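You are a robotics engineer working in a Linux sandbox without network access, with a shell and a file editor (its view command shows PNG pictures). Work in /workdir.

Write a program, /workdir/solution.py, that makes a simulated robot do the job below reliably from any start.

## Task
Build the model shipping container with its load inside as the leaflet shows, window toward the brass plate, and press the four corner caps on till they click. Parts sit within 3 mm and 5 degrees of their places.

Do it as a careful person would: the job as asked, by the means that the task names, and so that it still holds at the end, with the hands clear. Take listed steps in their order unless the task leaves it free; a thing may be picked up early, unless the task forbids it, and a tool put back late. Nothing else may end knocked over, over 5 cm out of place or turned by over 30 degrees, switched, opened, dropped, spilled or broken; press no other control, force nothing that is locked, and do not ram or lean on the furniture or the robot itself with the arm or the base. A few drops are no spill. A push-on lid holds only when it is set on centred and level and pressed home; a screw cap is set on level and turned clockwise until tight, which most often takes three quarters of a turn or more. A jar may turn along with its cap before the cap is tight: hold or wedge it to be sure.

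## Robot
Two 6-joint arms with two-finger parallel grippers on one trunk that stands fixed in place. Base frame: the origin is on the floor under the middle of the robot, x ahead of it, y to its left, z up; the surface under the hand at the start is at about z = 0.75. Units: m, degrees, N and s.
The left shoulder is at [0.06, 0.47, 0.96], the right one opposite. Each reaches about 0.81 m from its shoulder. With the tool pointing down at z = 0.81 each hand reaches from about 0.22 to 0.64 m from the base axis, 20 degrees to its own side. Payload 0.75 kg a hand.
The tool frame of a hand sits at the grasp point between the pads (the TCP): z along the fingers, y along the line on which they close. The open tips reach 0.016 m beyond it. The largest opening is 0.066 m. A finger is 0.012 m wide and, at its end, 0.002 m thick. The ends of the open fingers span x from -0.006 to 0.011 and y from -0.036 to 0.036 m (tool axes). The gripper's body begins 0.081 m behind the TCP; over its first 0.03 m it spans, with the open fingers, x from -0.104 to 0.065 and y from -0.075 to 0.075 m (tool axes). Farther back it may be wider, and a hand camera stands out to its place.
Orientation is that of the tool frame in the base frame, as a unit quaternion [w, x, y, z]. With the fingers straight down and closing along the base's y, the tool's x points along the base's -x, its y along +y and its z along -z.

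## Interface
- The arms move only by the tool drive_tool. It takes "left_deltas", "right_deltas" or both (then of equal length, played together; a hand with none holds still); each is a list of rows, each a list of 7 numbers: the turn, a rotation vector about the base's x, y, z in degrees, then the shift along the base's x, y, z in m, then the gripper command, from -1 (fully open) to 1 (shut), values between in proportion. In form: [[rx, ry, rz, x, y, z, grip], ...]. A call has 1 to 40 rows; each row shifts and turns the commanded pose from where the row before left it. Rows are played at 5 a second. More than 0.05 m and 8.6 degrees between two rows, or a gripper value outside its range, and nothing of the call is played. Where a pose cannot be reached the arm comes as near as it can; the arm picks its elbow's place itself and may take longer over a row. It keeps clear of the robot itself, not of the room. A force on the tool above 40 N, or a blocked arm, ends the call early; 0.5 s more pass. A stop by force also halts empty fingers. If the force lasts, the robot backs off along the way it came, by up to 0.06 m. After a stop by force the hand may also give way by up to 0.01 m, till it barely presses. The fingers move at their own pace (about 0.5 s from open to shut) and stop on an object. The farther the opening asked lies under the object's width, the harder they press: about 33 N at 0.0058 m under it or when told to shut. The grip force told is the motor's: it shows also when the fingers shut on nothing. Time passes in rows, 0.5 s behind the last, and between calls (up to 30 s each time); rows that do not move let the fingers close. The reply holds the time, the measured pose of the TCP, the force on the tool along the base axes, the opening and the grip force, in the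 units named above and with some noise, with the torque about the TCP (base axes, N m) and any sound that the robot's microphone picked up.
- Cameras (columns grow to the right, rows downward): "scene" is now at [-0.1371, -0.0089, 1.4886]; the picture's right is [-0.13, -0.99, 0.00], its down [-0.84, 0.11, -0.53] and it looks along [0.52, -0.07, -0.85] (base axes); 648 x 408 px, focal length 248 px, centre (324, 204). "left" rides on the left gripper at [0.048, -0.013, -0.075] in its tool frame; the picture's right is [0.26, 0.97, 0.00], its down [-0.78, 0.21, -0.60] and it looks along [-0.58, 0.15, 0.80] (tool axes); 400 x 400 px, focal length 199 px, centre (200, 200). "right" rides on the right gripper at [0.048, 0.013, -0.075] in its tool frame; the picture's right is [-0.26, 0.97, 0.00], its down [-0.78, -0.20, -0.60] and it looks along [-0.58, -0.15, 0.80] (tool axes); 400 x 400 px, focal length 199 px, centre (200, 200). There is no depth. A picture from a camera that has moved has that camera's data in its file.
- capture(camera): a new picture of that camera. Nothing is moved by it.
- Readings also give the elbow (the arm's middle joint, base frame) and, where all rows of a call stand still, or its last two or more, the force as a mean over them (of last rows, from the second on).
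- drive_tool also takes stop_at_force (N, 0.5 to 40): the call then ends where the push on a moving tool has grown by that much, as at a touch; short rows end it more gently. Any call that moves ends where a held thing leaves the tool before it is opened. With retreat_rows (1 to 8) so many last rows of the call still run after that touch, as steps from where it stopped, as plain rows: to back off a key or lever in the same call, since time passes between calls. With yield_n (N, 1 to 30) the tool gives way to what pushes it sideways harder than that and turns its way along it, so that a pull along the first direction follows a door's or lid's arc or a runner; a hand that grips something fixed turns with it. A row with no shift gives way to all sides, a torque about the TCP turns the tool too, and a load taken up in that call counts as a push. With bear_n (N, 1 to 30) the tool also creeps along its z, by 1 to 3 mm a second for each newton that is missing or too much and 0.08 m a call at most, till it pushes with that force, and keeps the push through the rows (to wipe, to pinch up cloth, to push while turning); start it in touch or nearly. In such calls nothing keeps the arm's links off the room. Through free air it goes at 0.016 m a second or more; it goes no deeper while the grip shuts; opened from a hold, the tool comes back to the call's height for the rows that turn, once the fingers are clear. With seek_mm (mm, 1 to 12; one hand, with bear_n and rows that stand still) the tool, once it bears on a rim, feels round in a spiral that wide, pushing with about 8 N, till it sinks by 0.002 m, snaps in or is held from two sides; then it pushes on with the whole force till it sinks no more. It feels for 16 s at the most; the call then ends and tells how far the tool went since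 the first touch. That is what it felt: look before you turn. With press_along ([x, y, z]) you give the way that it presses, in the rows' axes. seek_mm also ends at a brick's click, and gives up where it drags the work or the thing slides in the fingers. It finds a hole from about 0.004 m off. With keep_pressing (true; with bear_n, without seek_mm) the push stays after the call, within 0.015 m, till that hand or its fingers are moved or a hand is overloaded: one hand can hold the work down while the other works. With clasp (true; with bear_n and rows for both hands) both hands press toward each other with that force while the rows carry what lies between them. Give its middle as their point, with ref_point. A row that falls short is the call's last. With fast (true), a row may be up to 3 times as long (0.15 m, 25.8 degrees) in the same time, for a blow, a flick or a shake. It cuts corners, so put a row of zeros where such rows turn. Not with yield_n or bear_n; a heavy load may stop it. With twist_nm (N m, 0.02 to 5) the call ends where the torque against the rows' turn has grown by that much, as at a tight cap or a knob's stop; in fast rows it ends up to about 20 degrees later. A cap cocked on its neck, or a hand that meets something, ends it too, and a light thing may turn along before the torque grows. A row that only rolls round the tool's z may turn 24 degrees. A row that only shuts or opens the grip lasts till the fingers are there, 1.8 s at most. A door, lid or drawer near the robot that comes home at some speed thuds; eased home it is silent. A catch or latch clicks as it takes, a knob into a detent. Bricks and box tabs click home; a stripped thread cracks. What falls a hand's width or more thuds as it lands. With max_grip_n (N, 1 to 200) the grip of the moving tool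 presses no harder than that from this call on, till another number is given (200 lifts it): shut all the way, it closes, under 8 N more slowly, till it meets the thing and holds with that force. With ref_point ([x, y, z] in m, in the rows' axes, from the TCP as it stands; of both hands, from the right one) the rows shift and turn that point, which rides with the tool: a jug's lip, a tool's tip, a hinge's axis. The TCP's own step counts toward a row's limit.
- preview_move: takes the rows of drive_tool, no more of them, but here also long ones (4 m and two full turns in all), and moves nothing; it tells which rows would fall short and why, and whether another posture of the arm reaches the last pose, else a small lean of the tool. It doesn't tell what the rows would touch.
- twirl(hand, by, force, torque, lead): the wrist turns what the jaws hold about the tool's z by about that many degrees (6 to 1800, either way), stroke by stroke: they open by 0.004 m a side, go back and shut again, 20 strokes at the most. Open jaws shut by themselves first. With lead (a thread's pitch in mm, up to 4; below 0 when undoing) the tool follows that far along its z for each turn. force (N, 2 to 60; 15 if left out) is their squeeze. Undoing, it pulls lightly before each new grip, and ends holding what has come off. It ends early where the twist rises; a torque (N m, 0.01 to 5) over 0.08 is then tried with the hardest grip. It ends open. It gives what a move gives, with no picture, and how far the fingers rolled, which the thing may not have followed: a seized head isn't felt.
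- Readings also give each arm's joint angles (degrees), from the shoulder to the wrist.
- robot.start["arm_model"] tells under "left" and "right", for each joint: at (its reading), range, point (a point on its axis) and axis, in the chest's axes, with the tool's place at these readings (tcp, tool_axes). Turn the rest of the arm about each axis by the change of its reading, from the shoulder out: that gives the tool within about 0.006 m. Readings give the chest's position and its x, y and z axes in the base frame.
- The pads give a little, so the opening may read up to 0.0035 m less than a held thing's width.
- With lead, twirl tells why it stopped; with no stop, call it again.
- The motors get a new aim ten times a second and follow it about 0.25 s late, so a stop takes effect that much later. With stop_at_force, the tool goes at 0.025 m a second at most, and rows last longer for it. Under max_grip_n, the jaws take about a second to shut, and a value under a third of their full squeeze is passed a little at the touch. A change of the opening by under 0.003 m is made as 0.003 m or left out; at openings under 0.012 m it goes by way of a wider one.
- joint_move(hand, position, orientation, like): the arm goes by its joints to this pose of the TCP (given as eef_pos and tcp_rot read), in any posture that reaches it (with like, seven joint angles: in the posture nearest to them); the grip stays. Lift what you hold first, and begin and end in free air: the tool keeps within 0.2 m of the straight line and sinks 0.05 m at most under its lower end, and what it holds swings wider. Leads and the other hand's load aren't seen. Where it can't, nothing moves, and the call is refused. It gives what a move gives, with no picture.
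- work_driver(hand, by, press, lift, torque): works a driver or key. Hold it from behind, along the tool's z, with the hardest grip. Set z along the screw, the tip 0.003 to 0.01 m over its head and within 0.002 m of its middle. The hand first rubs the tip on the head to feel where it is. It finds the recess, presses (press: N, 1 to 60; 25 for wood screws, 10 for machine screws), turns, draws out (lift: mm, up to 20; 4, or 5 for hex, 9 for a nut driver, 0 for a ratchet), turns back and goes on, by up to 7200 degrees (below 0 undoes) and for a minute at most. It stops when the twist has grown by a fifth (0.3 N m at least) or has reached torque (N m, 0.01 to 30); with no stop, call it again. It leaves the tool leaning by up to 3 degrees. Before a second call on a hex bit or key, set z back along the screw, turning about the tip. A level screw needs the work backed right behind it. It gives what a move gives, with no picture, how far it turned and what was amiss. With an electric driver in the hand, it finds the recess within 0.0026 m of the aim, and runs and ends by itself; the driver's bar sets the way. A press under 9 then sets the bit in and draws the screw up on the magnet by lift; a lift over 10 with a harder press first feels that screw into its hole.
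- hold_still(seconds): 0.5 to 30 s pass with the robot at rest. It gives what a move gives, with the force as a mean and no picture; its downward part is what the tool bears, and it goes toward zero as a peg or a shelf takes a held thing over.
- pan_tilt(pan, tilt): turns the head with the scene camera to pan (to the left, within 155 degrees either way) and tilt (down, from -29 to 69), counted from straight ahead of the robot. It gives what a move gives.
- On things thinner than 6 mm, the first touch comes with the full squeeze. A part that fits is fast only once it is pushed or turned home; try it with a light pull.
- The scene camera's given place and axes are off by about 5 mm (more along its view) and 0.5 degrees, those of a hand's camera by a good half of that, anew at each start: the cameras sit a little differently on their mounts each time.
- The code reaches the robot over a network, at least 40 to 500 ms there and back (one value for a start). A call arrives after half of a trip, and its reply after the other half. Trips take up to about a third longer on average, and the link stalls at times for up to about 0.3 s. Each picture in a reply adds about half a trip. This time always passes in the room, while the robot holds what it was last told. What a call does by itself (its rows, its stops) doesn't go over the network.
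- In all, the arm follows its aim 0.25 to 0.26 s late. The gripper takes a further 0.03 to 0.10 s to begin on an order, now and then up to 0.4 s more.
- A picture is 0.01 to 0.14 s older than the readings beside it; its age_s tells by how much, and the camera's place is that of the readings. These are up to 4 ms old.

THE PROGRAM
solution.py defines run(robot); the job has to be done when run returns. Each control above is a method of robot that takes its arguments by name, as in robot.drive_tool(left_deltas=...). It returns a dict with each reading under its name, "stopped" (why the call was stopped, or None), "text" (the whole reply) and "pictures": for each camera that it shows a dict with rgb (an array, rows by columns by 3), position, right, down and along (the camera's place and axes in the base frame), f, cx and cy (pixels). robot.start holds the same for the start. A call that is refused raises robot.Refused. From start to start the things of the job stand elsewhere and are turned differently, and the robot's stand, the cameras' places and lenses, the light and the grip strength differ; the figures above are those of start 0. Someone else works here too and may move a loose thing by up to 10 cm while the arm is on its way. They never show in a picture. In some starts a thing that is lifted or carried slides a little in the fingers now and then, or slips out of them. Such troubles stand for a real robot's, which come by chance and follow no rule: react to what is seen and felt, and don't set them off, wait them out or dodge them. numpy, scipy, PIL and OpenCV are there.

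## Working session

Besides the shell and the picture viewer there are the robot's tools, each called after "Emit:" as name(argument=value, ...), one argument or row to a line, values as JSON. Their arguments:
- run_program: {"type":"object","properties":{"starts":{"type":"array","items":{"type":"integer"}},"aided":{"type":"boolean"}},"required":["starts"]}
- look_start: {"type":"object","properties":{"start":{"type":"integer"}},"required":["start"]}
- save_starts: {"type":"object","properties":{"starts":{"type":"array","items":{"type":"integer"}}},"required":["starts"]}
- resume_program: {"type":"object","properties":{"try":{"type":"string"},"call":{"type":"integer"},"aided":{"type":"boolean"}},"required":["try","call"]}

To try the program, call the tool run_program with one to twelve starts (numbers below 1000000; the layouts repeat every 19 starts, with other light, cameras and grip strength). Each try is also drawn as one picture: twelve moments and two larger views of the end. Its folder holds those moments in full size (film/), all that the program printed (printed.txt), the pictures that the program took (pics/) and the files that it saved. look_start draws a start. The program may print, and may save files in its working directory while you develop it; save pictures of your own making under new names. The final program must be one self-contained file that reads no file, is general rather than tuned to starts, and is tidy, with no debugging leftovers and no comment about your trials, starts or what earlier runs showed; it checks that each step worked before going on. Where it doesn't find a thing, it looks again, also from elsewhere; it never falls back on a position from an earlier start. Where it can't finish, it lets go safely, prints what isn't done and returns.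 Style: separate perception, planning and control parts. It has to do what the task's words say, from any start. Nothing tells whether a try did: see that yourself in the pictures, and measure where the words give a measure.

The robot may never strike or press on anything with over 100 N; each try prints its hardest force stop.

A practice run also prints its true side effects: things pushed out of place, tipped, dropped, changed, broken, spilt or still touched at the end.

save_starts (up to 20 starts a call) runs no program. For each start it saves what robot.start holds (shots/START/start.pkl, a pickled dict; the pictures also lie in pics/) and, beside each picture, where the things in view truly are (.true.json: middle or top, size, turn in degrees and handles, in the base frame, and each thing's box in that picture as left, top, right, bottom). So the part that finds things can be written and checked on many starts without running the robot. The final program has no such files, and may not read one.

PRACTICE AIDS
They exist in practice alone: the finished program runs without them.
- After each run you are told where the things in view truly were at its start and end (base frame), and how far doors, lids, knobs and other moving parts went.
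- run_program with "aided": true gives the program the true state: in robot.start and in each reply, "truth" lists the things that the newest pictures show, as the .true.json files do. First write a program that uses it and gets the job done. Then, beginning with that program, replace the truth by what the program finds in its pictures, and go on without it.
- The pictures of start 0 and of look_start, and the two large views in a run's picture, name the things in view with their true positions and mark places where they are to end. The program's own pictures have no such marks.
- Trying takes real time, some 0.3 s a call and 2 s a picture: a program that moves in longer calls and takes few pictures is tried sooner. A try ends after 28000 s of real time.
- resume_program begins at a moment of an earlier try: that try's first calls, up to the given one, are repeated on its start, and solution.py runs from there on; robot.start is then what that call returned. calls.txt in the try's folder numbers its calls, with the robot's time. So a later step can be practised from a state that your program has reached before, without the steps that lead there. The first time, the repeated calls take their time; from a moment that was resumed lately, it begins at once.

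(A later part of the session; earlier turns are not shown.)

```bash
cd /workdir; cat src/78_slide.py src/80_move.py
```

```text
# ======================================================================================
# Planning: the leaflet, and where the plinth has to stand for it
# ======================================================================================

class Seat(Station):
    """A station on the plinth for one part, in millimetres and degrees.

    guides: the seats whose parts make the recess or the slots for it.
    """

    def __init__(self, plinth, kind, x, y, z, depth, play=(0.9, 0.9), yaw=0, guides=()):
        super().__init__(flat_pose(x * MM, y * MM, z * MM, yaw * DEG), kind.turns, depth * MM, np.array(play) * MM)
        self.plinth, self.kind, self.guides, self.part = plinth, kind, guides, None

    @property
    def place(self):
        """Where the part has to go, given where its guides have come to stand."""
        place = self.local
        if len(self.guides) == 1:
            below = self.guides[0].part.local
            place = flat_pose(*below[:2, 3], place[2, 3], yaw_of(below))
        elif self.guides:
            first, second = (apply(guide.part.local, Z * POST.height + 7 * MM * np.round(
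                unit((self.local - guide.local)[:3, 3]) * 0.7)) for guide in self.guides)
            along = (second - first) * np.sign((second - first) @ place[:3, 0])
            place = flat_pose(*(first + second)[:2] / 2, place[2, 3], np.arctan2(along[1], along[0]))
        return self.plinth.pose @ place

    def takes(self, part):
        """Whether the part sits here, well within what the task allows."""
        error = twist_between(self.plinth.pose @ self.local, part.pose)
        turned = norm(error[:3] if self.kind.folds else error[:2])
        rise = apply(inverse(self.plinth.pose @ self.local) @ part.pose, part.shape.corners) - part.shape.corners
        note("seat", self.kind.name, error / spread(1, 1, 1, 1), rise[:, 2].max() / MM)
        return turned < 4.2 * DEG and norm(error[3:]) < 2.7 * MM and rise[:, 2].max() < 2.7 * MM


def leaflet(plinth):
    """The steps of the leaflet. The plinth's x runs toward the door, and its -y toward the brass plate."""
    seat = functools.partial(Seat, plinth)
    pallets = [seat(PALLET, x, 0, 17.7, 5) for x in (-64, 0, 64)]
    load = [seat(kind, x, 0, 28.7, 5, guides=[pallet])
            for kind, x, pallet in zip((BIN, MARBLE, DRUM), (-64, 0, 64), pallets)]
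    posts = [seat(POST, x, y, 22.7, 99) for x, y in RODS]

    def wall(kind, first, second):
        x, y = np.mean([RODS[first], RODS[second]], 0)
        return seat(kind, x, y, 22.7, 85, (1.1, 0.7), 90 if x else 0, [posts[first], posts[second]])

    return [pallets, load, [seat(BIN, -64, 0, 57.7, 4, guides=load[:1])], posts,
            [wall(SHORT_WALL, 0, 1), wall(LONG_WALL, 1, 3)], [wall(WINDOW, 0, 2), wall(DOOR, 2, 3)],
            [seat(ROOF, 0, 0, 107.7, 14)], [seat(CAP, x, y, 111.7, 10) for x, y in RODS]]


def state_of(plinth):
    return np.array([[*plinth.pose[:2, 3], yaw_of(plinth.pose)]])


def effort(side, seat, states):
    """Roughly what it costs that arm to reach over the seat, for each (x, y, yaw) of the plinth."""
    count, leans = seat.kind.folds or 8, np.arange(0, 43, 7) * DEG
    turns = np.exp(1j * (states[:, 2:] + yaw_of(seat.local) + np.arange(count) * 2 * np.pi / count))
    shoulder = Chain(side).shoulder
    spots = states[:, :2] @ (1, 1j) + np.exp(1j * states[:, 2]) * (seat.local[:2, 3] @ (1, 1j)) - shoulder[:2] @ (1, 1j)
    flat = np.abs(spots[:, None, None] + 0.21 * turns[..., None] * np.sin(leans)).min(1)
    height = TABLE + seat.local[2, 3] + seat.lift + seat.kind.grip_height + 0.21 * np.cos(leans) - shoulder[2]
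    stretch = np.maximum(np.hypot(flat, height) - 0.565, 0) / 0.025
    return np.minimum((0.5 * (leans / (25 * DEG)) ** 2 + 1.2 * stretch ** 2 + 9 * (stretch > 1.1)).min(1), 12)


def side_of(thing):
    return 1 if thing.middle[1] > -0.03 else -1


def pair_up(parts, seats):
    """Which of the parts of one kind should go to which seat, so that each arm has least to stretch."""
    costs = [[effort(side_of(part), seat, state_of(seat.plinth))[0] for seat in seats] for part in parts]
    return [(parts[row], seats[column]) for row, column in zip(*linear_sum_assignment(costs))]


def next_aim(kind, play, misses):
    """The twist from a station's mouth that is likeliest to fit, given those that did not."""
    if not misses:
        return np.zeros(6)
    half = kind.shape.high[:2] * bool(kind.folds)
    guesses = RANDOM.standard_t(3, (1500, 6)) * (0, 0, 0.25 * MM / max(half[0], 25 * MM), 0.6 * MM, 0.6 * MM, 0)

    def fit(aims):
        gaps = np.abs(aims[:, None] - guesses)
        return (gaps[..., 3:5] + gaps[..., 2:3] * half[::-1] < play).all(-1)

    aims = guesses[:300] * (1, 1, 0.5, 1, 1, 1)
    return aims[(fit(aims) @ np.prod(1 - 0.85 * fit(np.array(misses)), 0)).argmax()]


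class Slider:
    """Plans pulls on the rods that bring the plinth to where both arms can work on it."""

    GYRATION = 0.15
    CELL = 4 * MM
    CORNER = np.array([0.1, -0.5])

    def __init__(self, belief, plinth, seats):
        self.belief, self.plinth = belief, plinth
        self.seats = [seat for seat in seats if not seat.part]
        self.loose = [thing for thing in belief.things if thing.parent is None and thing is not plinth]
        cells = np.mgrid[:175, :250].reshape(2, -1).T * self.CELL + self.CORNER
        points = np.c_[cells, np.full(len(cells), TABLE + 8 * MM)]
        room = belief.table_room(points) + 16 * MM
        for body in self.loose + belief.fixtures:
            room = np.minimum(room, body.solid.distance(apply(inverse(body.pose), points)))
        self.room = room.reshape(175, 250)
        rim = PLINTH.shape.marks[PLINTH.shape.marks[:, 0, 2] < MM, 0]
        self.outline = rim[np.r_[::8, np.argsort(-norm(rim, 1))[:8]], :2] @ (1, 1j)

    def clearance(self, states):
        points = (states[:, :2] - self.CORNER) @ (1, 1j) + np.exp(1j * states[:, 2]) * self.outline[:, None]
        cells = np.int32(np.array([points.real, points.imag]) / self.CELL + 0.5)
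        return self.room[cells[0].clip(0, 174), cells[1].clip(0, 249)].min(0)

    def cost(self, states):
        """The effort of all that is left to build, each part being set by the arm on whose side it lies."""
        total = 0
        for kind in PARTS:
            seats = [seat for seat in self.seats if seat.kind is kind]
            if seats:
                left, right = (np.array([effort(side, seat, states) for seat in seats]) for side in (1, -1))
                relay = 12 if kind in WALLS else Planner.RELAY
                left, right = np.minimum(left, right + relay), np.minimum(right, left + relay)
                count = sum(side_of(thing) > 0 for thing in self.loose if thing.kind is kind)
                total = total + right.sum(0) + np.sort(left - right, 0)[:count].sum(0)
        return total

    @classmethod
    def dragged(cls, states, rods, shifts):
        """The states after short pulls on a rod; rods and shifts are complex numbers."""
        arms = np.exp(1j * states[:, 2]) * rods
        yaws = states[:, 2] + (arms.conj() * shifts).imag / (cls.GYRATION ** 2 + np.abs(arms) ** 2)
        middles = states[:, :2] @ (1, 1j) + arms + shifts - np.exp(1j * yaws) * rods
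        return np.c_[middles.real, middles.imag, yaws]

    def plan(self):
        """First pulls (rod, shift) of the best ways found, the best first; none if the plinth stands well."""
        states = state_of(self.plinth)
        pulls = np.array([(complex(x, y) * MM, length * np.exp(1j * angle)) for x, y in RODS
                          for angle in np.arange(16) * np.pi / 8 for length in (0.025, 0.05, 0.08, 0.12)])
        bar, least = self.cost(states)[0], min(self.clearance(states)[0] - MM, 9 * MM)
        spent, firsts, found = np.zeros(1), None, []
        for _ in range(4):
            before, pull = np.divmod(np.arange(len(states) * len(pulls)), len(pulls))
            states, (rods, shifts) = states[before], pulls[pull].T
            start = states[:, :2] @ (1, 1j) + np.exp(1j * states[:, 2]) * rods
            good = np.any([np.maximum(np.abs(start - shoulder), np.abs(start + shifts - shoulder)) < 0.62
                           for shoulder in (0.06 + 0.47j, 0.06 - 0.47j)], 0)
            for _ in range(6):
                states = self.dragged(states, rods, shifts / 6)
                good[good] = self.clearance(states[good]) > least
            spent = spent[before] + 0.8 + 6 * np.abs(shifts)
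            firsts = pull if firsts is None else firsts[before]
            order = np.flatnonzero(good)[np.argsort(spent[good], kind="stable")]
            order = order[np.unique(np.round(states[order] / (0.012, 0.015, 5 * DEG)), axis=0, return_index=True)[1]]
            if not len(order):
                break
            totals = self.cost(states[order]) + spent[order]
            found += [(total, first, state) for total, first, state in zip(totals, firsts[order], states[order]) if total < bar - 0.3]
            kept = order[np.argsort(totals)[:40]]
            states, spent, firsts = states[kept], spent[kept], firsts[kept]
        found.sort(key=lambda item: item[0])
        note("slide", bar, found[:1])
        return [pulls[first] for first in dict.fromkeys(item[1] for item in found)][:10]

    def course(self, rod, shift):
        """The poses of a rod's foot during a pull on it."""
        states, count = [state_of(self.plinth)], int(abs(shift) / (4 * MM))
        for _ in range(count):
            states.append(self.dragged(states[-1], rod, shift / count))
        return [flat_pose(x, y, self.plinth.pose[2, 3], yaw) @ pose((rod.real, rod.imag, 0))
                for x, y, yaw in np.vstack(states)]

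    def choose(self, planner):
        """The touch, the rod and its course for the best pull that a hand can make, or None."""
        grips = [Grip(ROD, lean * DEG, 0) for lean in range(-35, 36, 7)]
        for rod, shift in self.plan():
            course, options = self.course(rod, shift), []
            for hand, turn_about in itertools.product(self.belief.hands.values(), ROD.turns):
                first, touches = planner.rate(hand, ROD, grips, Station(course[0], turn_about[None], 70 * MM), [])
                costs = first + [grip.cost for grip in grips]
                for place in course[len(course) // 2], course[-1]:
                    station = Station(place, turn_about[None], 70 * MM)
                    costs = costs + planner.rate(hand, ROD, grips, station, [self.plinth])[0] / 2
                options += zip(costs, touches)
            cost, touch = min(options, key=lambda option: option[0])
            if np.isfinite(cost):
                return touch, rod, course
        return None


# ======================================================================================
# Control: the link to the robot, and moving one arm
# ======================================================================================

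class Link:
    """Calls the robot and hands its readings on to the belief."""

    def __init__(self, robot, belief):
        self.robot, self.belief, self.clicks = robot, belief, 0
        self.lenses, self.offsets = dict(robot.start["pictures"]), {name: [] for name in SIDES}
        self.read(robot.start)

    def call(self, control, **arguments):
        try:
            reply = getattr(self.robot, control)(**arguments)
        except self.robot.Refused as refusal:
            raise Trouble(f"{control} was refused ({refusal})") from None
        self.clicks += any(sound in reply["text"] for sound in ("click", "snap"))
        if "left_eef_pos" in reply:
            self.read(reply)
        return reply

    def read(self, reply):
        for name, hand in self.belief.hands.items():
            matrix = Rotation.from_quat(np.roll(reply[f"{name}_tcp_rot"], -1)).as_matrix()
            joints = np.delete(reply[f"{name}_joint angles"], 2) * DEG
            joints = hand.parent.chain.fit(joints, pose(reply[f"{name}_eef_pos"], matrix))
            self.belief.read(hand, joints, reply[f"{name}_gripper_width"])

    def capture(self, name):
        """A picture. A hand camera's place tells whether the arm has crept since its last reading."""
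        data = self.lenses[name] = self.call("capture", camera=name)["pictures"][name]
        if name in SIDES:
            hand, tool = self.belief.hands[name], camera_pose(data) @ inverse(CAMERA_MOUNT[name])
            read = hand.parent.chain.tool(hand.parent.joints)
            self.offsets[name].append(np.r_[twist_between(tool, read)[:3], (read - tool)[:3, 3]])
            offset = np.median(self.offsets[name], 0)
            tool = shifted(tool @ turn(offset[:3]), offset[3:])
            self.belief.read(hand, hand.parent.chain.solve(tool), hand.opening)
        return data


def eased(rows):
    """Shares of a way that takes so many rows at full speed, with a gentle start and end."""
    count = np.arange(int(np.ceil(rows)) + 2) + 0.5
    speeds = np.minimum(np.minimum(count, count[::-1]) / 2, 1)
    return np.cumsum(speeds) / speeds.sum()


class Arm:
    """Moves one arm. A joint trails its command by a lag that depends on which way it turns."""

    LAGS = np.array([[-0.16, 0.35, 0.12, -0.2, -0.25, -0.2], [0.16, 2.05, 0.8, 0.22, 0.25, 0.2]]) * DEG
    SCATTER = np.array([0.05, 0.12, 0.15, 0.1, 0.12, 0.1]) * DEG
    STIFFNESS = np.array([58, 260, 240, 80, 90, 9])
    CHOICES = np.array(list(itertools.product((0, 1), repeat=6))[1:])

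    def __init__(self, link, space, hand):
        self.link, self.space, self.hand, self.chain = link, space, hand, hand.parent.chain
        self.lags, self.aim, self.sent, self.grip = self.LAGS.copy(), None, None, -1.0
        self.home = self.chain.solve(pose((0.36, 0.5 * self.chain.side, 1.05), DOWN))

    @property
    def joints(self):
        return self.hand.parent.joints

    def jump(self, joints):
        """Goes by the robot's own joint move, after which the command is known exactly."""
        self.aim = joints - self.lags.mean(0)
        self.sent = self.chain.tool(self.aim)
        self.link.call("joint_move", hand=self.hand.name, position=self.sent[:3, 3].tolist(),
                       orientation=np.roll(Rotation.from_matrix(self.sent[:3, :3]).as_quat(), 1).tolist(),
                       like=np.insert(self.aim / DEG, 2, 0).tolist())

    def rows_to(self, start, end):
        """Rows are taken in rounded numbers, so each makes up for what the last one left."""
        tool = self.chain.tool(end)
        turned, shift = (rot_vector(tool @ inverse(self.sent)) / DEG).round(2), (tool - self.sent)[:3, 3].round(4)
        if norm(turned) < 8.4 and norm(shift) < 0.049:
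            self.sent = pose(self.sent[:3, 3] + shift, rot(turned * DEG) @ self.sent[:3, :3])
            return [np.r_[turned, shift, self.grip].tolist()]
        return self.rows_to(start, (start + end) / 2) + self.rows_to((start + end) / 2, end)

    def command(self, aims):
        """Plays commanded joint angles, one to a row."""
        rows = [row for start, end in zip([self.aim, *aims], aims) for row in self.rows_to(start, end)]
        self.aim = aims[-1]
        for first in range(0, len(rows), 40):
            stop = self.link.call("drive_tool", **{f"{self.hand.name}_deltas": rows[first:first + 40]})["stopped"]
            if stop:
                with contextlib.suppress(Trouble):
                    self.jump(self.joints)
                raise Trouble(f"the {self.hand.name} arm was stopped ({stop})")

    def bend(self, force):
        """How far the commands must lead the joints for the tool to exert that force."""
        return force @ self.chain.jacobian(self.joints)[3:] / self.STIFFNESS

    def follow(self, path, force=None, relax=True):
        """Takes the joints along a path. Give a force (or zeros) wherever the tool may touch something."""
        steps = np.diff([self.joints, *path], axis=0)
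        ways = np.clip(steps / (0.004 * DEG), -1, 1) * (np.abs(steps).sum(0) > 0.02 * DEG)
        middle, half = self.lags.mean(0), (self.lags[1] - self.lags[0]) / 2
        lead = 0 if force is None else self.bend(force)
        aims = path - middle + ways * half + lead
        self.command([self.joints - middle + 0.7 * (ways[0] * half + lead), *aims, aims[-1], aims[-1]]
                     + [path[-1] - middle] * relax)
        if force is None:
            way = ways[-1] * (np.abs(steps[-3:].sum(0)) > 0.08 * DEG)
            gains = np.array([(way == 1) * 0.4 + (way == -1) * 0.15, (way == -1) * 0.4 + (way == 1) * 0.15])
            self.lags += gains * np.clip(self.joints - path[-1], -0.5 * DEG, 0.5 * DEG)
            self.lags = self.LAGS + np.clip(self.lags - self.LAGS, -0.35 * np.ptp(self.LAGS, axis=0),
                                            0.35 * np.ptp(self.LAGS, axis=0))

    def relax(self):
        self.command([self.joints - self.lags.mean(0)] * 2)

    def travel(self, goal):
        """Goes to these joint angles, around whatever is in the way."""
        path = [self.joints]
        for stop in self.space.route(self.hand, goal):
            tools = [self.chain.tool(joints) for joints in np.linspace(path[-1], stop, 5)]
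            twists = np.array([twist_between(first, second) for first, second in zip(tools, tools[1:])])
            rows = 4 * max(norm(twists[:, :3], 1).max() / (7.5 * DEG), norm(twists[:, 3:], 1).max() / (40 * MM))
            if rows > 0.02:
                path += list(path[-1] + eased(rows)[:, None] * (stop - path[-1]))
        if len(path) > 1:
            self.follow(np.array(path[1:]))

    def park(self):
        if norm(self.joints - self.home) > 8 * DEG:
            self.travel(self.home)

    def line(self, tool, stride):
        start = self.hand.pose
        twist = twist_between(start, tool)
        shares = eased(max(norm(twist[3:]) / stride, norm(twist[:3]) / (4 * DEG)))
        path = self.hand.joints_for(np.array([nudge(start, twist * share) for share in shares]))
        if not np.isfinite(strain(path, 6 * DEG)).all():
            raise Trouble(f"the {self.hand.name} arm does not reach")
        return path

    def straight(self, tool, stride=12 * MM, force=None):
        self.follow(self.line(tool, stride), force)

    def trim(self, goal, local, tolerances, force=None):
        """One small move of a frame that rides on the tool, by those joints whose scatter is worth it."""
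        now = self.hand.pose @ local
        error = twist_between(now, goal) / tolerances
        rows = adjoint(inverse(pose(now[:3, 3] - self.hand.pose[:3, 3], now[:3, :3]))) @ self.chain.jacobian(self.joints)
        rows = rows / tolerances[:, None] * self.CHOICES[:, None]
        across = rows.transpose(0, 2, 1)
        steps = np.linalg.solve(across @ rows + np.eye(6) / (3 * DEG) ** 2, (across @ error)[..., None])
        costs = ((error - (rows @ steps)[..., 0]) ** 2).sum(1) + ((rows * self.SCATTER) ** 2).sum((1, 2))
        self.follow(self.joints + steps[costs.argmin()].T, force)

    def settle(self, goal, local, tolerances, tries):
        """Brings a frame that rides on the tool within the tolerances of the goal, if so many moves do it."""
        for _ in range(tries):
            error = np.abs(twist_between(self.hand.pose @ local, goal))
            if (error < tolerances).all():
                break
            if norm(error[3:]) > 5 * MM or norm(error[:3]) > 2.5 * DEG:
                self.straight(goal @ inverse(local), 8 * MM)
            else:
                self.trim(goal, local, tolerances)
        note("settled", _, twist_between(goal, self.hand.pose @ local) / spread(1, 1, 1, 1))

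    def swung(self, joints, local, drop):
        """The joints after the shoulder alone, which adds no scatter sideways, has lowered a frame on the tool."""
        point = (self.hand.pose_at(joints) @ local)[:3, 3]
        rate = np.cross(self.chain.forward(joints)[2][1], point - self.chain.shoulder)[2]
        return joints - np.eye(6)[1] * drop / rate

    def swing(self, local, drop, force=None):
        self.follow(np.linspace(self.joints, self.swung(self.joints, local, drop), 4)[1:], force)

    def drag(self, tools):
        """Follows the tool poses against a drag, which it learns on the way."""
        force = 6 * unit((tools[-1] - tools[0])[:3, 3])
        for part in np.array_split(self.hand.joints_for(np.array(tools[1:] + tools[-1:] * 4)), len(tools) // 4 + 1):
            self.follow(part, force, relax=False)
            rows = self.chain.jacobian(self.joints)[3:] / np.sqrt(self.STIFFNESS)
            behind = (self.chain.tool(part[-1]) - self.chain.tool(self.joints))[:3, 3]
            force = force + 0.6 * np.linalg.solve(rows @ rows.T, behind)
            note("drag", behind / MM, force)
            if norm(force) > 26:
                break
        self.relax()

    def open(self, width):
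        if abs(self.hand.opening - width) > 1.5 * MM or self.grip == 1:
            self.grip = max(1 - 2 * float(width) / WIDEST, -1.0)
            self.command([self.aim] * 2)

    def shut(self):
        self.grip = 1.0
        self.command([self.aim] * 3)

    def holds(self, kind):
        return max(kind.width - 4.5 * MM, kind.width / 2) < self.hand.opening < kind.width + 2 * MM
```

```bash
cd /workdir; cat src/85_scout.py src/95_job.py
```

```text
# ======================================================================================
# Control: looking
# ======================================================================================

class Scout:
    """Moves the cameras to where they tell most, and keeps track of the things."""

    PATCH = np.mgrid[-0.06:0.07:0.03, -0.06:0.07:0.03, 0:0.05:0.04].reshape(3, -1).T
    SLIP = np.array([0.5 * DEG, 7 * DEG, 0.5 * DEG, 4 * MM, 0.2 * MM, 4 * MM])

    def __init__(self, link, space, arms):
        self.link, self.space, self.arms, self.belief = link, space, arms, space.belief
        self.sight = Sight(self.belief)
        self.finder, self.viewer, self.plinth = Finder(self.sight), Viewer(space), None

    def hand_for(self, point):
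        return self.belief.hands["left" if point[1] > -0.03 else "right"]

    def snap(self, hand):
        return self.sight.picture(self.link.capture(hand.name), hand)

    def view(self, hand, target, points, distances, **wishes):
        """A picture from the best place to see the points from."""
        if not self.belief.held(self.belief.other(hand)):
            self.arms[self.belief.other(hand)].park()
        sample = Picture(self.link.lenses[hand.name], hand.camera, hand)
        self.arms[hand].travel(self.viewer.choose(sample, target, points, distances, **wishes))
        return self.snap(hand)

    def shows(self, picture, thing, things=None):
        """Absorbs the picture, and tells whether the thing was in it."""
        trace = self.sight.observe(picture, things).get(thing)
        return trace is not None and trace.fit >= self.sight.bar

    @contextlib.contextmanager
    def keeping_high(self):
        """Keeps the hands above the height of any part, for as long as one may be anywhere."""
        self.space.zones.append(UNSEEN)
        try:
            yield
        finally:
            self.space.zones.remove(UNSEEN)

    def overview(self):
        """A picture of the whole table, and the pose of the plinth in it."""
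        for pan, tilt in (0, 55), (-15, 48), (15, 48):
            self.link.call("pan_tilt", pan=pan, tilt=tilt)
            scene = self.sight.picture(self.link.capture("scene"))
            place = self.finder.plinth(scene)
            if place is not None:
                return scene, place
        raise Trouble("the plinth is nowhere to be seen")

    def view_plinth(self, hand, **wishes):
        points = apply(self.plinth.pose, PLINTH.sketches[60][0][:, 0])
        return self.view(hand, apply(self.plinth.pose, Z * 30 * MM), points, (0.19, 0.23), **wishes)

    def calibrate(self, hand):
        """Looks at the plinth with the wrist turned in several ways, which tells the errors of the arm."""
        pictures, good = [], 0
        for forearm, roll in [(0, 0), (-35, -70), (35, -30), (35, 90), (-35, 40)] * 2:
            near = np.array([0, 0, 0, forearm, 0, roll]) * DEG
            pictures.append(self.view_plinth(hand, earlier=pictures, near=near))
            self.sight.bar = Sight.GOOD if good else 0.62
            good += self.shows(pictures[-1], self.plinth)
            self.sight.bar = Sight.GOOD
            if good == 5:
                return pictures
        raise Trouble(f"the {hand.name} camera does not make out the plinth")

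    def sweep(self, spots, distances, earlier=()):
        """Pictures of the table around the spots, as far as they can be had."""
        pictures = []
        for spot in spots:
            with contextlib.suppress(Trouble):
                pictures.append(self.view(self.hand_for(spot), spot, spot + self.PATCH, distances,
                                          earlier=[*earlier, *pictures]))
                self.sight.observe(pictures[-1])
        return pictures

    def survey(self):
        """Finds the plinth, calibrates both arms on it, and finds the boards and the parts."""
        for arm in self.arms.values():
            arm.jump(arm.home)
        scene, place = self.overview()
        self.plinth = self.belief.add(PLINTH, place, spread(0.03, 1.5, 8, 0.3))
        self.sight.observe(scene)
        self.space.zones.append(Fixture(LEAFLET, pose((place[0, 3] - 0.04, place[1, 3], TABLE))))
        pictures = [scene]
        with self.keeping_high():
            for name, side in SIDES.items():
                pictures += self.calibrate(self.belief.hands[name])
                steps = np.array([(-7, -9), (7, -9), (7, 0), (7, 8), (-7, 8), (-7, 0)]) * (0.01, 0.01 * side)
                middle = self.finder.wood_middle(scene, self.plinth, side)
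                pictures += self.sweep(middle + np.c_[steps, [30 * MM] * 6], (0.16, 0.2))
            self.find_brass_plate(pictures)
        self.find_all(pictures)

    def find_brass_plate(self, pictures):
        for hand, side in itertools.product(self.arms, (-1, 1)):
            if self.finder.face_brass_plate(self.plinth, pictures):
                return
            face = apply(self.plinth.pose, np.array([(x, 67 * side, 6) for x in range(-100, 101, 20)]) * MM)
            with contextlib.suppress(Trouble):
                pictures.append(self.view(hand, face[5], face, (0.16, 0.2, 0.24), facing=self.plinth.pose[:3, 1]))
                self.sight.observe(pictures[-1])
        if not self.finder.face_brass_plate(self.plinth, pictures):
            raise Trouble("the brass plate is nowhere to be seen")

    def find_all(self, pictures):
        area = Finder.AREA[::3]
        for side in SIDES.values():
            near = (np.abs(area[:, :2] - self.plinth.middle[:2] - (-0.04, 0.3 * side)) < (0.13, 0.14)).all(1)
            self.finder.find(pictures, BOARD, 1, area[near])
        for kind in PARTS:
            self.finder.find(pictures, kind, kind.count)
        self.finder.outline_table(pictures)
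        for kind in PARTS:
            while len(self.belief.all(kind)) < kind.count and self.search(kind):
                pass
        self.belief.fixtures += [Fixture(wall.kind.rack, wall.pose) for wall in self.belief.things if wall.kind in WALLS]

    def search(self, kind, near=None):
        """Looks for one more thing of that kind: around the point given as near, and then all over the table."""
        rounds = [np.array([(x, y * side, TABLE + 20 * MM) for x, y in spots]) + self.plinth.middle * Y
                  for spots in ([(0.32, 0.15), (0.46, 0.17), (0.58, 0.2), (0.45, 0.32)],
                                [(0.3, 0.3), (0.33, 0.45), (0.5, 0.46), (0.58, 0.35), (0.55, 0.05), (0.28, 0.05)])
                  for side in (1, -1)]
        if near is not None:
            steps = np.array([(-4, 0, 0), (3, 5, 0), (3, -5, 0)]) * 0.01
            rounds.insert(0, np.r_[near[:2], TABLE + 20 * MM] + steps)
        for spots in rounds:
            with self.keeping_high():
                pictures = self.sweep(spots, (0.16, 0.2))
            area = Finder.AREA[cKDTree(spots).query(Finder.AREA)[0] < 0.15]
            for thing in self.finder.find(pictures, kind, 1, area) if pictures else ():
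                return thing
        return None

    def refind(self, thing):
        """Finds a loose part anew: first from close by, and if it is not there, farther and farther around."""
        kind, middle, pictures = thing.kind, thing.middle, []
        points = apply(thing.pose, kind.sketches[60][0][:, 0])
        distances = np.array([0.07, 0.1]) + kind.shape.radius
        for facing in (thing.pose[:3, 2], None):
            with contextlib.suppress(Trouble):
                pictures.append(self.view(self.hand_for(middle), middle, points, distances, earlier=pictures, facing=facing))
                self.sight.observe(pictures[-1], [other for other in self.belief.things if other is not thing])
        self.belief.remove(thing)
        area = Finder.AREA[norm((Finder.AREA - middle)[:, :2], 1) < 0.12]
        found = self.finder.find(pictures, kind, 1, area) if pictures else []
        return found[0] if found else self.search(kind, middle)

    def confirm(self, thing, hand):
        """Measures a part that is about to be taken. False if it is not about where it was."""
        picture, tipped = self.snap(hand), tilt_of(thing.pose) > 4 * DEG or thing.kind in WALLS
        self.belief.loosen(thing, spread(2 * tipped, 3, 3, 1 * tipped), pose(thing.middle))
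        seen = self.shows(picture, thing)
        if seen and thing.parent is None:
            self.finder.settle(thing, [picture])
        return seen

    def track_plinth(self, picture, things):
        """Absorbs a picture of the model, which may have been pushed a little, or moved."""
        for sigmas in spread(0, 0.1, 0.25, 0), spread(0, 2, 5, 0):
            self.belief.loosen(self.plinth, sigmas)
            traces = self.sight.observe(picture, things)
            model = [(trace.fit, len(trace.points)) for thing, trace in traces.items() if self.plinth in (thing, thing.parent)]
            if sum(size * (fit - Sight.GOOD) for fit, size in model) >= 0:
                return traces
        raise Trouble("the model is not where it was")

    def locate_plinth(self, hand):
        """Measures the plinth well; if it is not about where it should be, by way of an overview."""
        pictures = []
        for _ in range(3):
            pictures.append(self.view_plinth(hand, earlier=pictures))
            if self.shows(pictures[-1], self.plinth, [self.plinth]):
                return
            self.arms[hand].park()
            place = min(self.overview()[1] @ PLINTH.turns, key=lambda place: norm(twist_between(self.plinth.pose, place)))
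            self.belief.put(self.plinth, None, place, spread(0.03, 1.5, 8, 0.3))
        raise Trouble("the plinth is not to be made out")

    def watch(self, thing, hand):
        """Measures a held part, which may have slid in the fingers, and the model, by that hand's camera."""
        picture, pads = self.snap(hand), thing.parent.pose @ pose(PADS)
        self.track_plinth(picture, [other for other in self.belief.things if other is not thing])
        if self.sight.has_moved(picture, thing, self.SLIP, pads):
            self.belief.loosen(thing, self.SLIP, pads)
        return self.shows(picture, thing, [thing])

    def post_lookout(self, thing):
        """Puts the free hand where its camera sees the lower corners of a held part. False if it cannot."""
        marks = thing.shape.marks[:, 0]
        points = marks[(marks[:, 2] < 8 * MM) & (np.abs(marks[:, 0]) > thing.shape.high[0] - 15 * MM)]
        points = apply(shifted(thing.pose, -8 * MM * Z), points[::len(points) // 40 + 1])
        hand = self.belief.other(thing.parent)
        sample = Picture(self.link.lenses[hand.name], hand.camera, hand)
        try:
            self.arms[hand].travel(self.viewer.choose(sample, points.mean(0), points, (0.09, 0.13, 0.17, 0.22)))
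        except Trouble:
            return False
        return True


# ======================================================================================
# The job
# ======================================================================================

class Job:
    """Works through the leaflet."""

    TRIES = 6

    def __init__(self, robot):
        self.belief = Belief()
        self.link, space = Link(robot, self.belief), Space(self.belief)
        self.arms = {hand: Arm(self.link, space, hand) for hand in self.belief.hands.values()}
        self.scout, self.planner = Scout(self.link, space, self.arms), Planner(space)
        self.fitter, self.steps = Fitter(self.scout, self.planner), []

    def open_seats(self, kind=None):
        return [seat for step in self.steps for seat in step if not seat.part and kind in (None, seat.kind)]

    def spare_parts(self, kind):
        placed = [seat.part for step in self.steps for seat in step]
        return [thing for thing in self.belief.all(kind) if thing not in placed]

    def draw_plinth_near(self):
        for _ in range(7):
            pull = Slider(self.belief, self.scout.plinth, self.open_seats()).choose(self.planner)
            if pull is None:
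                return
            try:
                self.fitter.pull(*pull)
            except Trouble as trouble:
                print(f"While sliding the plinth, {trouble}.")
                self.scout.locate_plinth(pull[0].hand)

    def choose_part(self, seat):
        """The part for a seat: one that already stands there askew, or else the handiest."""
        if not self.spare_parts(seat.kind) and not self.scout.search(seat.kind):
            return None
        parts = self.spare_parts(seat.kind)
        there = [part for part in parts if part.parent is seat.plinth]
        paired = [part for part, other in pair_up(parts, self.open_seats(seat.kind)) if other is seat]
        return (there + paired + parts)[0]

    def advance(self, thing, seat):
        """Moves a part to its seat, or a stage nearer to it."""
        if tilt_of(thing.pose) > 12 * DEG and thing.parent is None:
            thing = self.scout.refind(thing)
            if thing is None:
                return
        depth = seat.depth if thing.parent else 20 * MM if thing.kind in WALLS else 0
        take, leave, cost = self.planner.plan(thing, Station(thing.pose, thing.kind.turns, depth), seat)
        note("plan", thing.kind.name, take.hand.name, cost, thing.middle, leave.station is seat)
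        if self.fitter.take(thing, take, leave):
            self.fitter.set_down(thing, leave.station, leave.opening)
            if leave.station is seat:
                self.fitter.verify(thing, seat, take.hand)

    def fill(self, seat):
        for _ in range(self.TRIES):
            thing = self.choose_part(seat)
            if thing is None:
                print(f"A {seat.kind.name} is nowhere to be seen.")
                return
            try:
                self.advance(thing, seat)
            except Trouble as trouble:
                print(f"Trouble: {trouble}.")
                self.fitter.free_hands()
            if seat.part:
                return

    def prepare(self):
        self.scout.survey()
        self.steps = leaflet(self.scout.plinth)
        self.draw_plinth_near()

    def build(self):
        for step in self.steps:
            for seat in step:
                if not seat.part:
                    self.fill(seat)
            if not all(seat.part for seat in step):
                return

    def finish(self):
        """Takes the hands clear and tells what is not done."""
        for arm in self.arms.values():
            with contextlib.suppress(Trouble):
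                arm.park()
        left = [seat.kind.name for seat in self.open_seats()] if self.steps else ["everything"]
        print("Not done: " + ", ".join(left) + "." if left else "The container is built.")


def run(robot):
    job = Job(robot)
    try:
        job.prepare()
        job.build()
    except Trouble as trouble:
        print(f"Giving up: {trouble}.")
    job.finish()
```

```bash
cd /workdir; cat src/90_fit.py; cat rp.py ed.py
```

```text
# ======================================================================================
# Control: taking parts and setting them in
# ======================================================================================

class Fitter:
    """Carries out the moves that the planners chose, and checks each."""

    HOVER = 2.5 * MM
    DIP = 4.5 * MM
    DIPS = 10
    NO_FORCE = np.zeros(3)
    CREEP = np.array([0.3 * DEG, 1 * DEG, 0.3 * DEG, 0.6 * MM, 0.2 * MM, 0.6 * MM])

    def __init__(self, scout, planner):
        self.scout, self.planner, self.origin = scout, planner, None
        self.link, self.belief, self.arms = scout.link, scout.belief, scout.arms

    def approach(self, touch, place, height, opening):
        """Brings the open hand that high above a grip."""
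        arm, tool = self.arms[touch.hand], touch.tool(place)
        self.arms[self.belief.other(touch.hand)].park()
        arm.open(min(opening, touch.hand.opening + 1 * MM))
        arm.travel(touch.hand.joints_for(shifted(tool, way_up(tool) * height)))
        arm.open(opening)

    def grasp(self, touch, place, kind):
        """Goes down around what stands at that place and shuts the fingers on it."""
        arm, tool = self.arms[touch.hand], touch.tool(place)
        up = way_up(tool)
        arm.open(touch.opening)
        height = (touch.hand.pose - tool)[:3, 3] @ up
        arm.settle(shifted(tool, up * height), np.eye(4), spread(2, 2, 2, 4), 2)
        arm.straight(shifted(tool, up * 4 * MM))
        arm.settle(tool @ pose(PADS), pose(PADS), spread(1.2, 1.2, 1, 1.1), 3)
        arm.shut()
        note("shut", touch.hand.opening / MM)
        if not arm.holds(kind):
            self.withdraw(touch.hand, touch.opening, height)
            raise Trouble(f"the fingers missed the {kind.name}")

    def withdraw(self, hand, opening, height):
        self.arms[hand].open(opening)
        self.arms[hand].straight(shifted(hand.pose, way_up(hand.pose) * height))

    def pull(self, touch, rod, course):
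        """Slides the plinth by one of its rods."""
        hand, plinth, foot = touch.hand, self.scout.plinth, pose((rod.real, rod.imag, 0))
        self.approach(touch, course[0], touch.station.lift, touch.opening)
        self.scout.track_plinth(self.scout.snap(hand), None)
        self.grasp(touch, plinth.pose @ foot, ROD)
        start = hand.pose
        try:
            self.arms[hand].drag([touch.tool(place) @ inverse(touch.tool(course[0])) @ start for place in course])
        finally:
            shift = (hand.pose - start)[:3, 3] * (1, 1, 0)
            nearest = min(course, key=lambda place: norm((place - course[0])[:3, 3] - shift))
            place = pose(course[0][:3, 3] + shift, nearest[:3, :3])
            self.belief.put(plinth, None, place @ inverse(foot), spread(0.03, 0.1, 0.1, 0.3))
            self.belief.loosen(plinth, spread(0, 7, 3, 0), place)
            self.withdraw(hand, touch.opening, touch.station.lift)
        self.scout.locate_plinth(hand)

    def take(self, thing, touch, leave):
        """Picks a part up. False if it has moved so far that the grip has to be planned anew."""
        hand, before = touch.hand, thing.pose
        self.approach(touch, before, Planner.CLEAR, WIDEST if thing.kind in WALLS else touch.opening)
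        if not self.scout.confirm(thing, hand):
            self.scout.refind(thing)
            return False
        change = twist_between(touch.tool(before), touch.tool(thing.pose))
        if norm(change[3:]) > 5 * MM or norm(change[:3]) > 7 * DEG:
            return False
        self.grasp(touch, thing.pose, thing.kind)
        self.attach(thing, touch, leave)
        self.origin = Station(thing.pose, thing.kind.turns, touch.station.depth)
        self.arms[hand].straight(shifted(hand.pose, Z * touch.station.lift), 8 * MM, self.NO_FORCE)
        return True

    def attach(self, thing, touch, leave):
        """The fingers have centred and squared the part. Its frame is turned to that of where it is to go."""
        hand, grip = touch.hand, pose(Z * thing.kind.grip_height)
        held = inverse(hand.pose) @ thing.pose @ touch.turn @ grip
        held = pose(held[:3, 3] * (1, 0, 1), turn_onto(held[:3, 1], Y) @ held[:3, :3])
        self.belief.put(thing, hand, hand.pose @ held @ inverse(leave.turn @ grip), np.zeros(6))
        self.belief.loosen(thing, 1.5 * self.CREEP, hand.pose @ pose(PADS))

    def check_hold(self, thing):
        if not self.arms[thing.parent].holds(thing.kind):
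            raise Trouble(f"the {thing.kind.name} has slipped out")

    @staticmethod
    def height(thing, station):
        return (thing.pose - station.place)[2, 3]

    def set_down(self, thing, station, opening):
        """Carries a held part to a station, sets it in and lets go."""
        hand, arm = thing.parent, self.arms[thing.parent]
        self.check_hold(thing)
        arm.travel(hand.joints_for(shifted(station.place, Z * station.lift) @ inverse(thing.local)))
        self.check_hold(thing)
        self.scout.watch(thing, hand)
        if not self.planner.suits(thing, station):
            raise Trouble(f"the {thing.kind.name} sits badly in the fingers")
        try:
            if station.depth:
                self.engage(thing, station)
                self.arms[self.belief.other(hand)].park()
            if thing.kind is CAP and station.depth:
                self.press(thing, station)
            else:
                self.lower(thing, station)
        except Trouble:
            arm.straight(shifted(hand.pose, Z * (station.lift - self.height(thing, station))), 8 * MM, self.NO_FORCE)
            raise
        arm.open(opening)
        parent = station.plinth if isinstance(station, Seat) else None
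        self.belief.put(thing, parent, shifted(thing.pose, -Z * self.height(thing, station)), spread(1.2, 1.5, 0.8, 1.2))
        self.withdraw(hand, opening, Planner.CLEAR)

    def hover(self, thing, mouth):
        """The pose just above the mouth from which a swing of the shoulder brings the part into it."""
        hand = thing.parent
        above = np.clip((thing.pose - mouth)[2, 3], self.HOVER - 0.5 * MM, self.HOVER + 0.5 * MM)
        joints = self.arms[hand].swung(hand.joints_for(mouth @ inverse(thing.local)), thing.local, -above)
        return hand.pose_at(joints) @ thing.local

    def engage(self, thing, station):
        """Brings a held part into the mouth of a station: line up, look, dip, and after a miss aim anew."""
        hand, arm, misses = thing.parent, self.arms[thing.parent], []
        half, eyes = thing.shape.high[:2], [hand]
        tolerances = np.r_[np.minimum(0.9 * MM / half[::-1], 1 * DEG), min(0.3 * station.play[1] / half[0], 1 * DEG),
                           0.45 * station.play, 1 * MM]

        def mouth():
            return shifted(station.place, Z * station.depth)

        for dip in range(self.DIPS):
            if dip == (0 if thing.kind in WALLS + (ROOF,) else 3) and self.scout.post_lookout(thing):
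                eyes.append(self.belief.other(hand))
                self.scout.watch(thing, eyes[1])
            aim = next_aim(thing.kind, station.play, misses)
            for look in range(3):
                goal = self.hover(thing, nudge(mouth(), aim))
                if look and (np.abs(twist_between(thing.pose, goal)) < 1.3 * tolerances).all():
                    break
                arm.settle(goal, thing.local, tolerances, 6)
                for eye in eyes if look < 2 else ():
                    self.scout.watch(thing, eye)
            self.check_hold(thing)
            arm.swing(thing.local, (thing.pose - mouth())[2, 3] + self.DIP, self.NO_FORCE)
            misses.append(twist_between(mouth(), thing.pose))
            note("dip", thing.kind.name, dip, aim / spread(1, 1, 1, 1), misses[-1] / spread(1, 1, 1, 1))
            if misses[-1][5] < -2 * MM:
                return
            arm.swing(thing.local, misses[-1][5] - self.HOVER - 0.5 * MM)
            self.belief.loosen(thing, self.CREEP, hand.pose @ pose(PADS))
        raise Trouble(f"the {thing.kind.name} does not go in")

    def lower(self, thing, station):
        """Goes down till the part rests, with more force where it binds."""
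        arm, force = self.arms[thing.parent], 0
        while force <= 12:
            height = self.height(thing, station)
            goal = height - 30 * MM if height > 35 * MM else -1.5 * MM
            arm.straight(shifted(station.place, Z * goal) @ inverse(thing.local), 6 * MM, -Z * force)
            note("lower", thing.kind.name, force, twist_between(station.place, thing.pose) / spread(1, 1, 1, 1))
            self.check_hold(thing)
            if self.height(thing, station) < 1 * MM:
                return
            if self.height(thing, station) > goal + (5 * MM if goal > 0 else 0):
                force += 4
        if self.height(thing, station) > 3 * MM:
            raise Trouble(f"the {thing.kind.name} is stuck")

    def press(self, thing, station):
        """Pushes a cap down harder and harder till it clicks."""
        arm, clicks = self.arms[thing.parent], self.link.clicks
        for force in (0, 5, 10, 15, 20, 25, 30):
            goal = max(self.height(thing, station) - (2 if force else 8) * MM, -2 * MM)
            arm.straight(shifted(station.place, Z * goal) @ inverse(thing.local), 4 * MM, -Z * force)
            note("press", force, twist_between(station.place, thing.pose) / spread(1, 1, 1, 1), self.link.clicks)
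            if self.link.clicks > clicks:
                return
        raise Trouble("the cap does not click")

    def verify(self, thing, seat, hand):
        """Looks whether a part that was let go sits in its seat."""
        trace = self.scout.track_plinth(self.scout.snap(hand), None).get(thing)
        if trace is None or trace.fit < Sight.GOOD or not seat.takes(thing):
            self.belief.loosen(thing, spread(3, 3, 2, 2))
            points, pictures = apply(thing.pose, thing.kind.sketches[60][0][:, 0]), []
            for _ in range(2):
                pictures.append(self.scout.view(hand, thing.middle, points, (0.09, 0.13, 0.18), earlier=pictures))
                self.scout.track_plinth(pictures[-1], None)
            if not seat.takes(thing):
                raise Trouble(f"the {thing.kind.name} does not sit right")
        seat.part = thing
        self.belief.pin(thing, pose(np.r_[thing.pose[:2, 3], seat.place[2, 3]], rot(Z * yaw_of(thing.pose))),
                        spread(0.3, 1000, 1000, 0.3), seat.plinth)

    def free_hands(self):
        """After trouble: puts down what a hand still holds, and looks for what it has lost."""
        for hand, arm in self.arms.items():
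            thing = self.belief.held(hand)
            stations = [self.origin] + [station for station, _ in self.planner.stopovers(thing, True)] if thing else []
            for station in itertools.islice((station for station in stations if self.planner.suits(thing, station)), 3):
                with contextlib.suppress(Trouble):
                    self.set_down(thing, station, thing.kind.width + 10 * MM)
                    break
            if thing and not arm.holds(thing.kind) and thing.parent is hand:
                self.belief.remove(thing)
                arm.open(30 * MM)
                self.scout.search(thing.kind, thing.middle)
"""replay a recorded run through the solution.py that made it (or another file)"""
import os; os.environ['OMP_NUM_THREADS']='1'
import pickle, sys, numpy as np, cv2, importlib.util
np.set_printoptions(suppress=True,linewidth=220,precision=2)
def stream(run):
    out=[]; f=open(f'/workdir/runs/{run}/stream.pkl','rb')
    while True:
        try: out.append(pickle.load(f))
        except EOFError: return out
def load(path):
    spec=importlib.util.spec_from_file_location('sol',path); m=importlib.util.module_from_spec(spec); sys.modules['sol']=m; spec.loader.exec_module(m); m.DEV.draw=False; return m
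class Done(BaseException): pass
def pic(p): return dict(p,rgb=cv2.imdecode(p['rgb'],-1))
class Replay:
    class Refused(Exception): pass
    def __init__(self,S,m,until=10**9): self.S={s[0]:s for s in S}; self.m=m; self.start=S[0][3]; self.until=until
    def __getattr__(self,control):
        def call(**kw):
            n=self.m.DEV.calls
            if n>self.until or n not in self.S: raise Done()
            _,c,k,r,t=self.S[n]
            if c!=control: print('diverged at',n,c,control); raise Done()
            return dict(r,pictures={a:pic(p) for a,p in r['pictures'].items()})
        return call
def play(run,m,snap=None,until=10**9,log=None):
    S=stream(run); robot=m.Recorder(Replay(S,m,until)); m.DEV.log=log; m.snapshot=lambda job:None
    try:
        if snap:
            job,m.DEV.calls,m.DEV.pics,m.RANDOM.bit_generator.state=m.undump(f'/workdir/runs/{run}/snap/{snap:04d}.pkl',robot); m.DEV.job=job
            if not any(s.part for st in job.steps for s in st) and snap==min(int(f[:4]) for f in os.listdir(f'/workdir/runs/{run}/snap')): job.draw_plinth_near()
        else:
            job=m.DEV.job=m.Job(robot); job.prepare()
        job.build()
    except Done: pass
    return job
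def sub(path,a,b,n=1):
    path='/workdir/src/'+path if '/' not in path and path[0].isdigit() else path
    s=open(path).read(); assert s.count(a)>=1,(path,a); assert n!=1 or s.count(a)==1,('many',path,a)
    open(path,'w').write(s.replace(a,b))
```

```bash
cd /workdir; ls runs | tail -20; tail -5 runs/014_start0/printed.txt; grep -E "SNAP|FILL" runs/014_start0/log.txt | awk 'NR%2==0' | cut -c1-90; cat runs/014_start0/calls.txt | tail -3
```

```text
009_start11
009_start2
009_start3
009_start4
009_start5
009_start6
009_start7
009_start8
009_start9
011_start0
011_start1
012_start0
013_start0
014_start0
014_start4
015_start4
016_start1
016_start2
016_start4
016_start5
c1061 Trouble: the model is not where it was.
c1075 Trouble: the model is not where it was.
c1089 Trouble: the model is not where it was.
c1095 Not done: cap, cap, cap, cap.
calls 1095 pics 230 clock 2237.5 cpu 95
c103 p29 t225  SNAP 103 cpu 16.497
c137 p36 t292  SNAP 137 cpu 18.440
c181 p45 t376  SNAP 181 cpu 21.315
c205 p50 t423  SNAP 205 cpu 22.561
c280 p65 t546  SNAP 280 cpu 26.415
c296 p69 t581  SNAP 296 cpu 27.669
c316 p73 t620  SNAP 316 cpu 29.889
c339 p78 t665  SNAP 339 cpu 31.653
c375 p84 t731  SNAP 375 cpu 33.382
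c436 p91 t837  SNAP 436 cpu 35.201
c462 p95 t889  SNAP 462 cpu 36.549
c487 p99 t939  SNAP 487 cpu 37.736
c536 p107 t1036  SNAP 536 cpu 40.082
c566 p113 t1100  SNAP 566 cpu 41.896
c611 p123 t1184  SNAP 611 cpu 44.695
c647 p131 t1256  SNAP 647 cpu 47.125
c681 p139 t1321  SNAP 681 cpu 49.144
c804 p159 t1621  SNAP 804 cpu 62.244
c899 p177 t1816  SNAP 899 cpu 72.986
c1008 p212 t2042  SNAP 1008 cpu 85.271
1093 2231.6 s drive_tool
1094 2234.2 s drive_tool
1095 2237.5 s drive_tool
```

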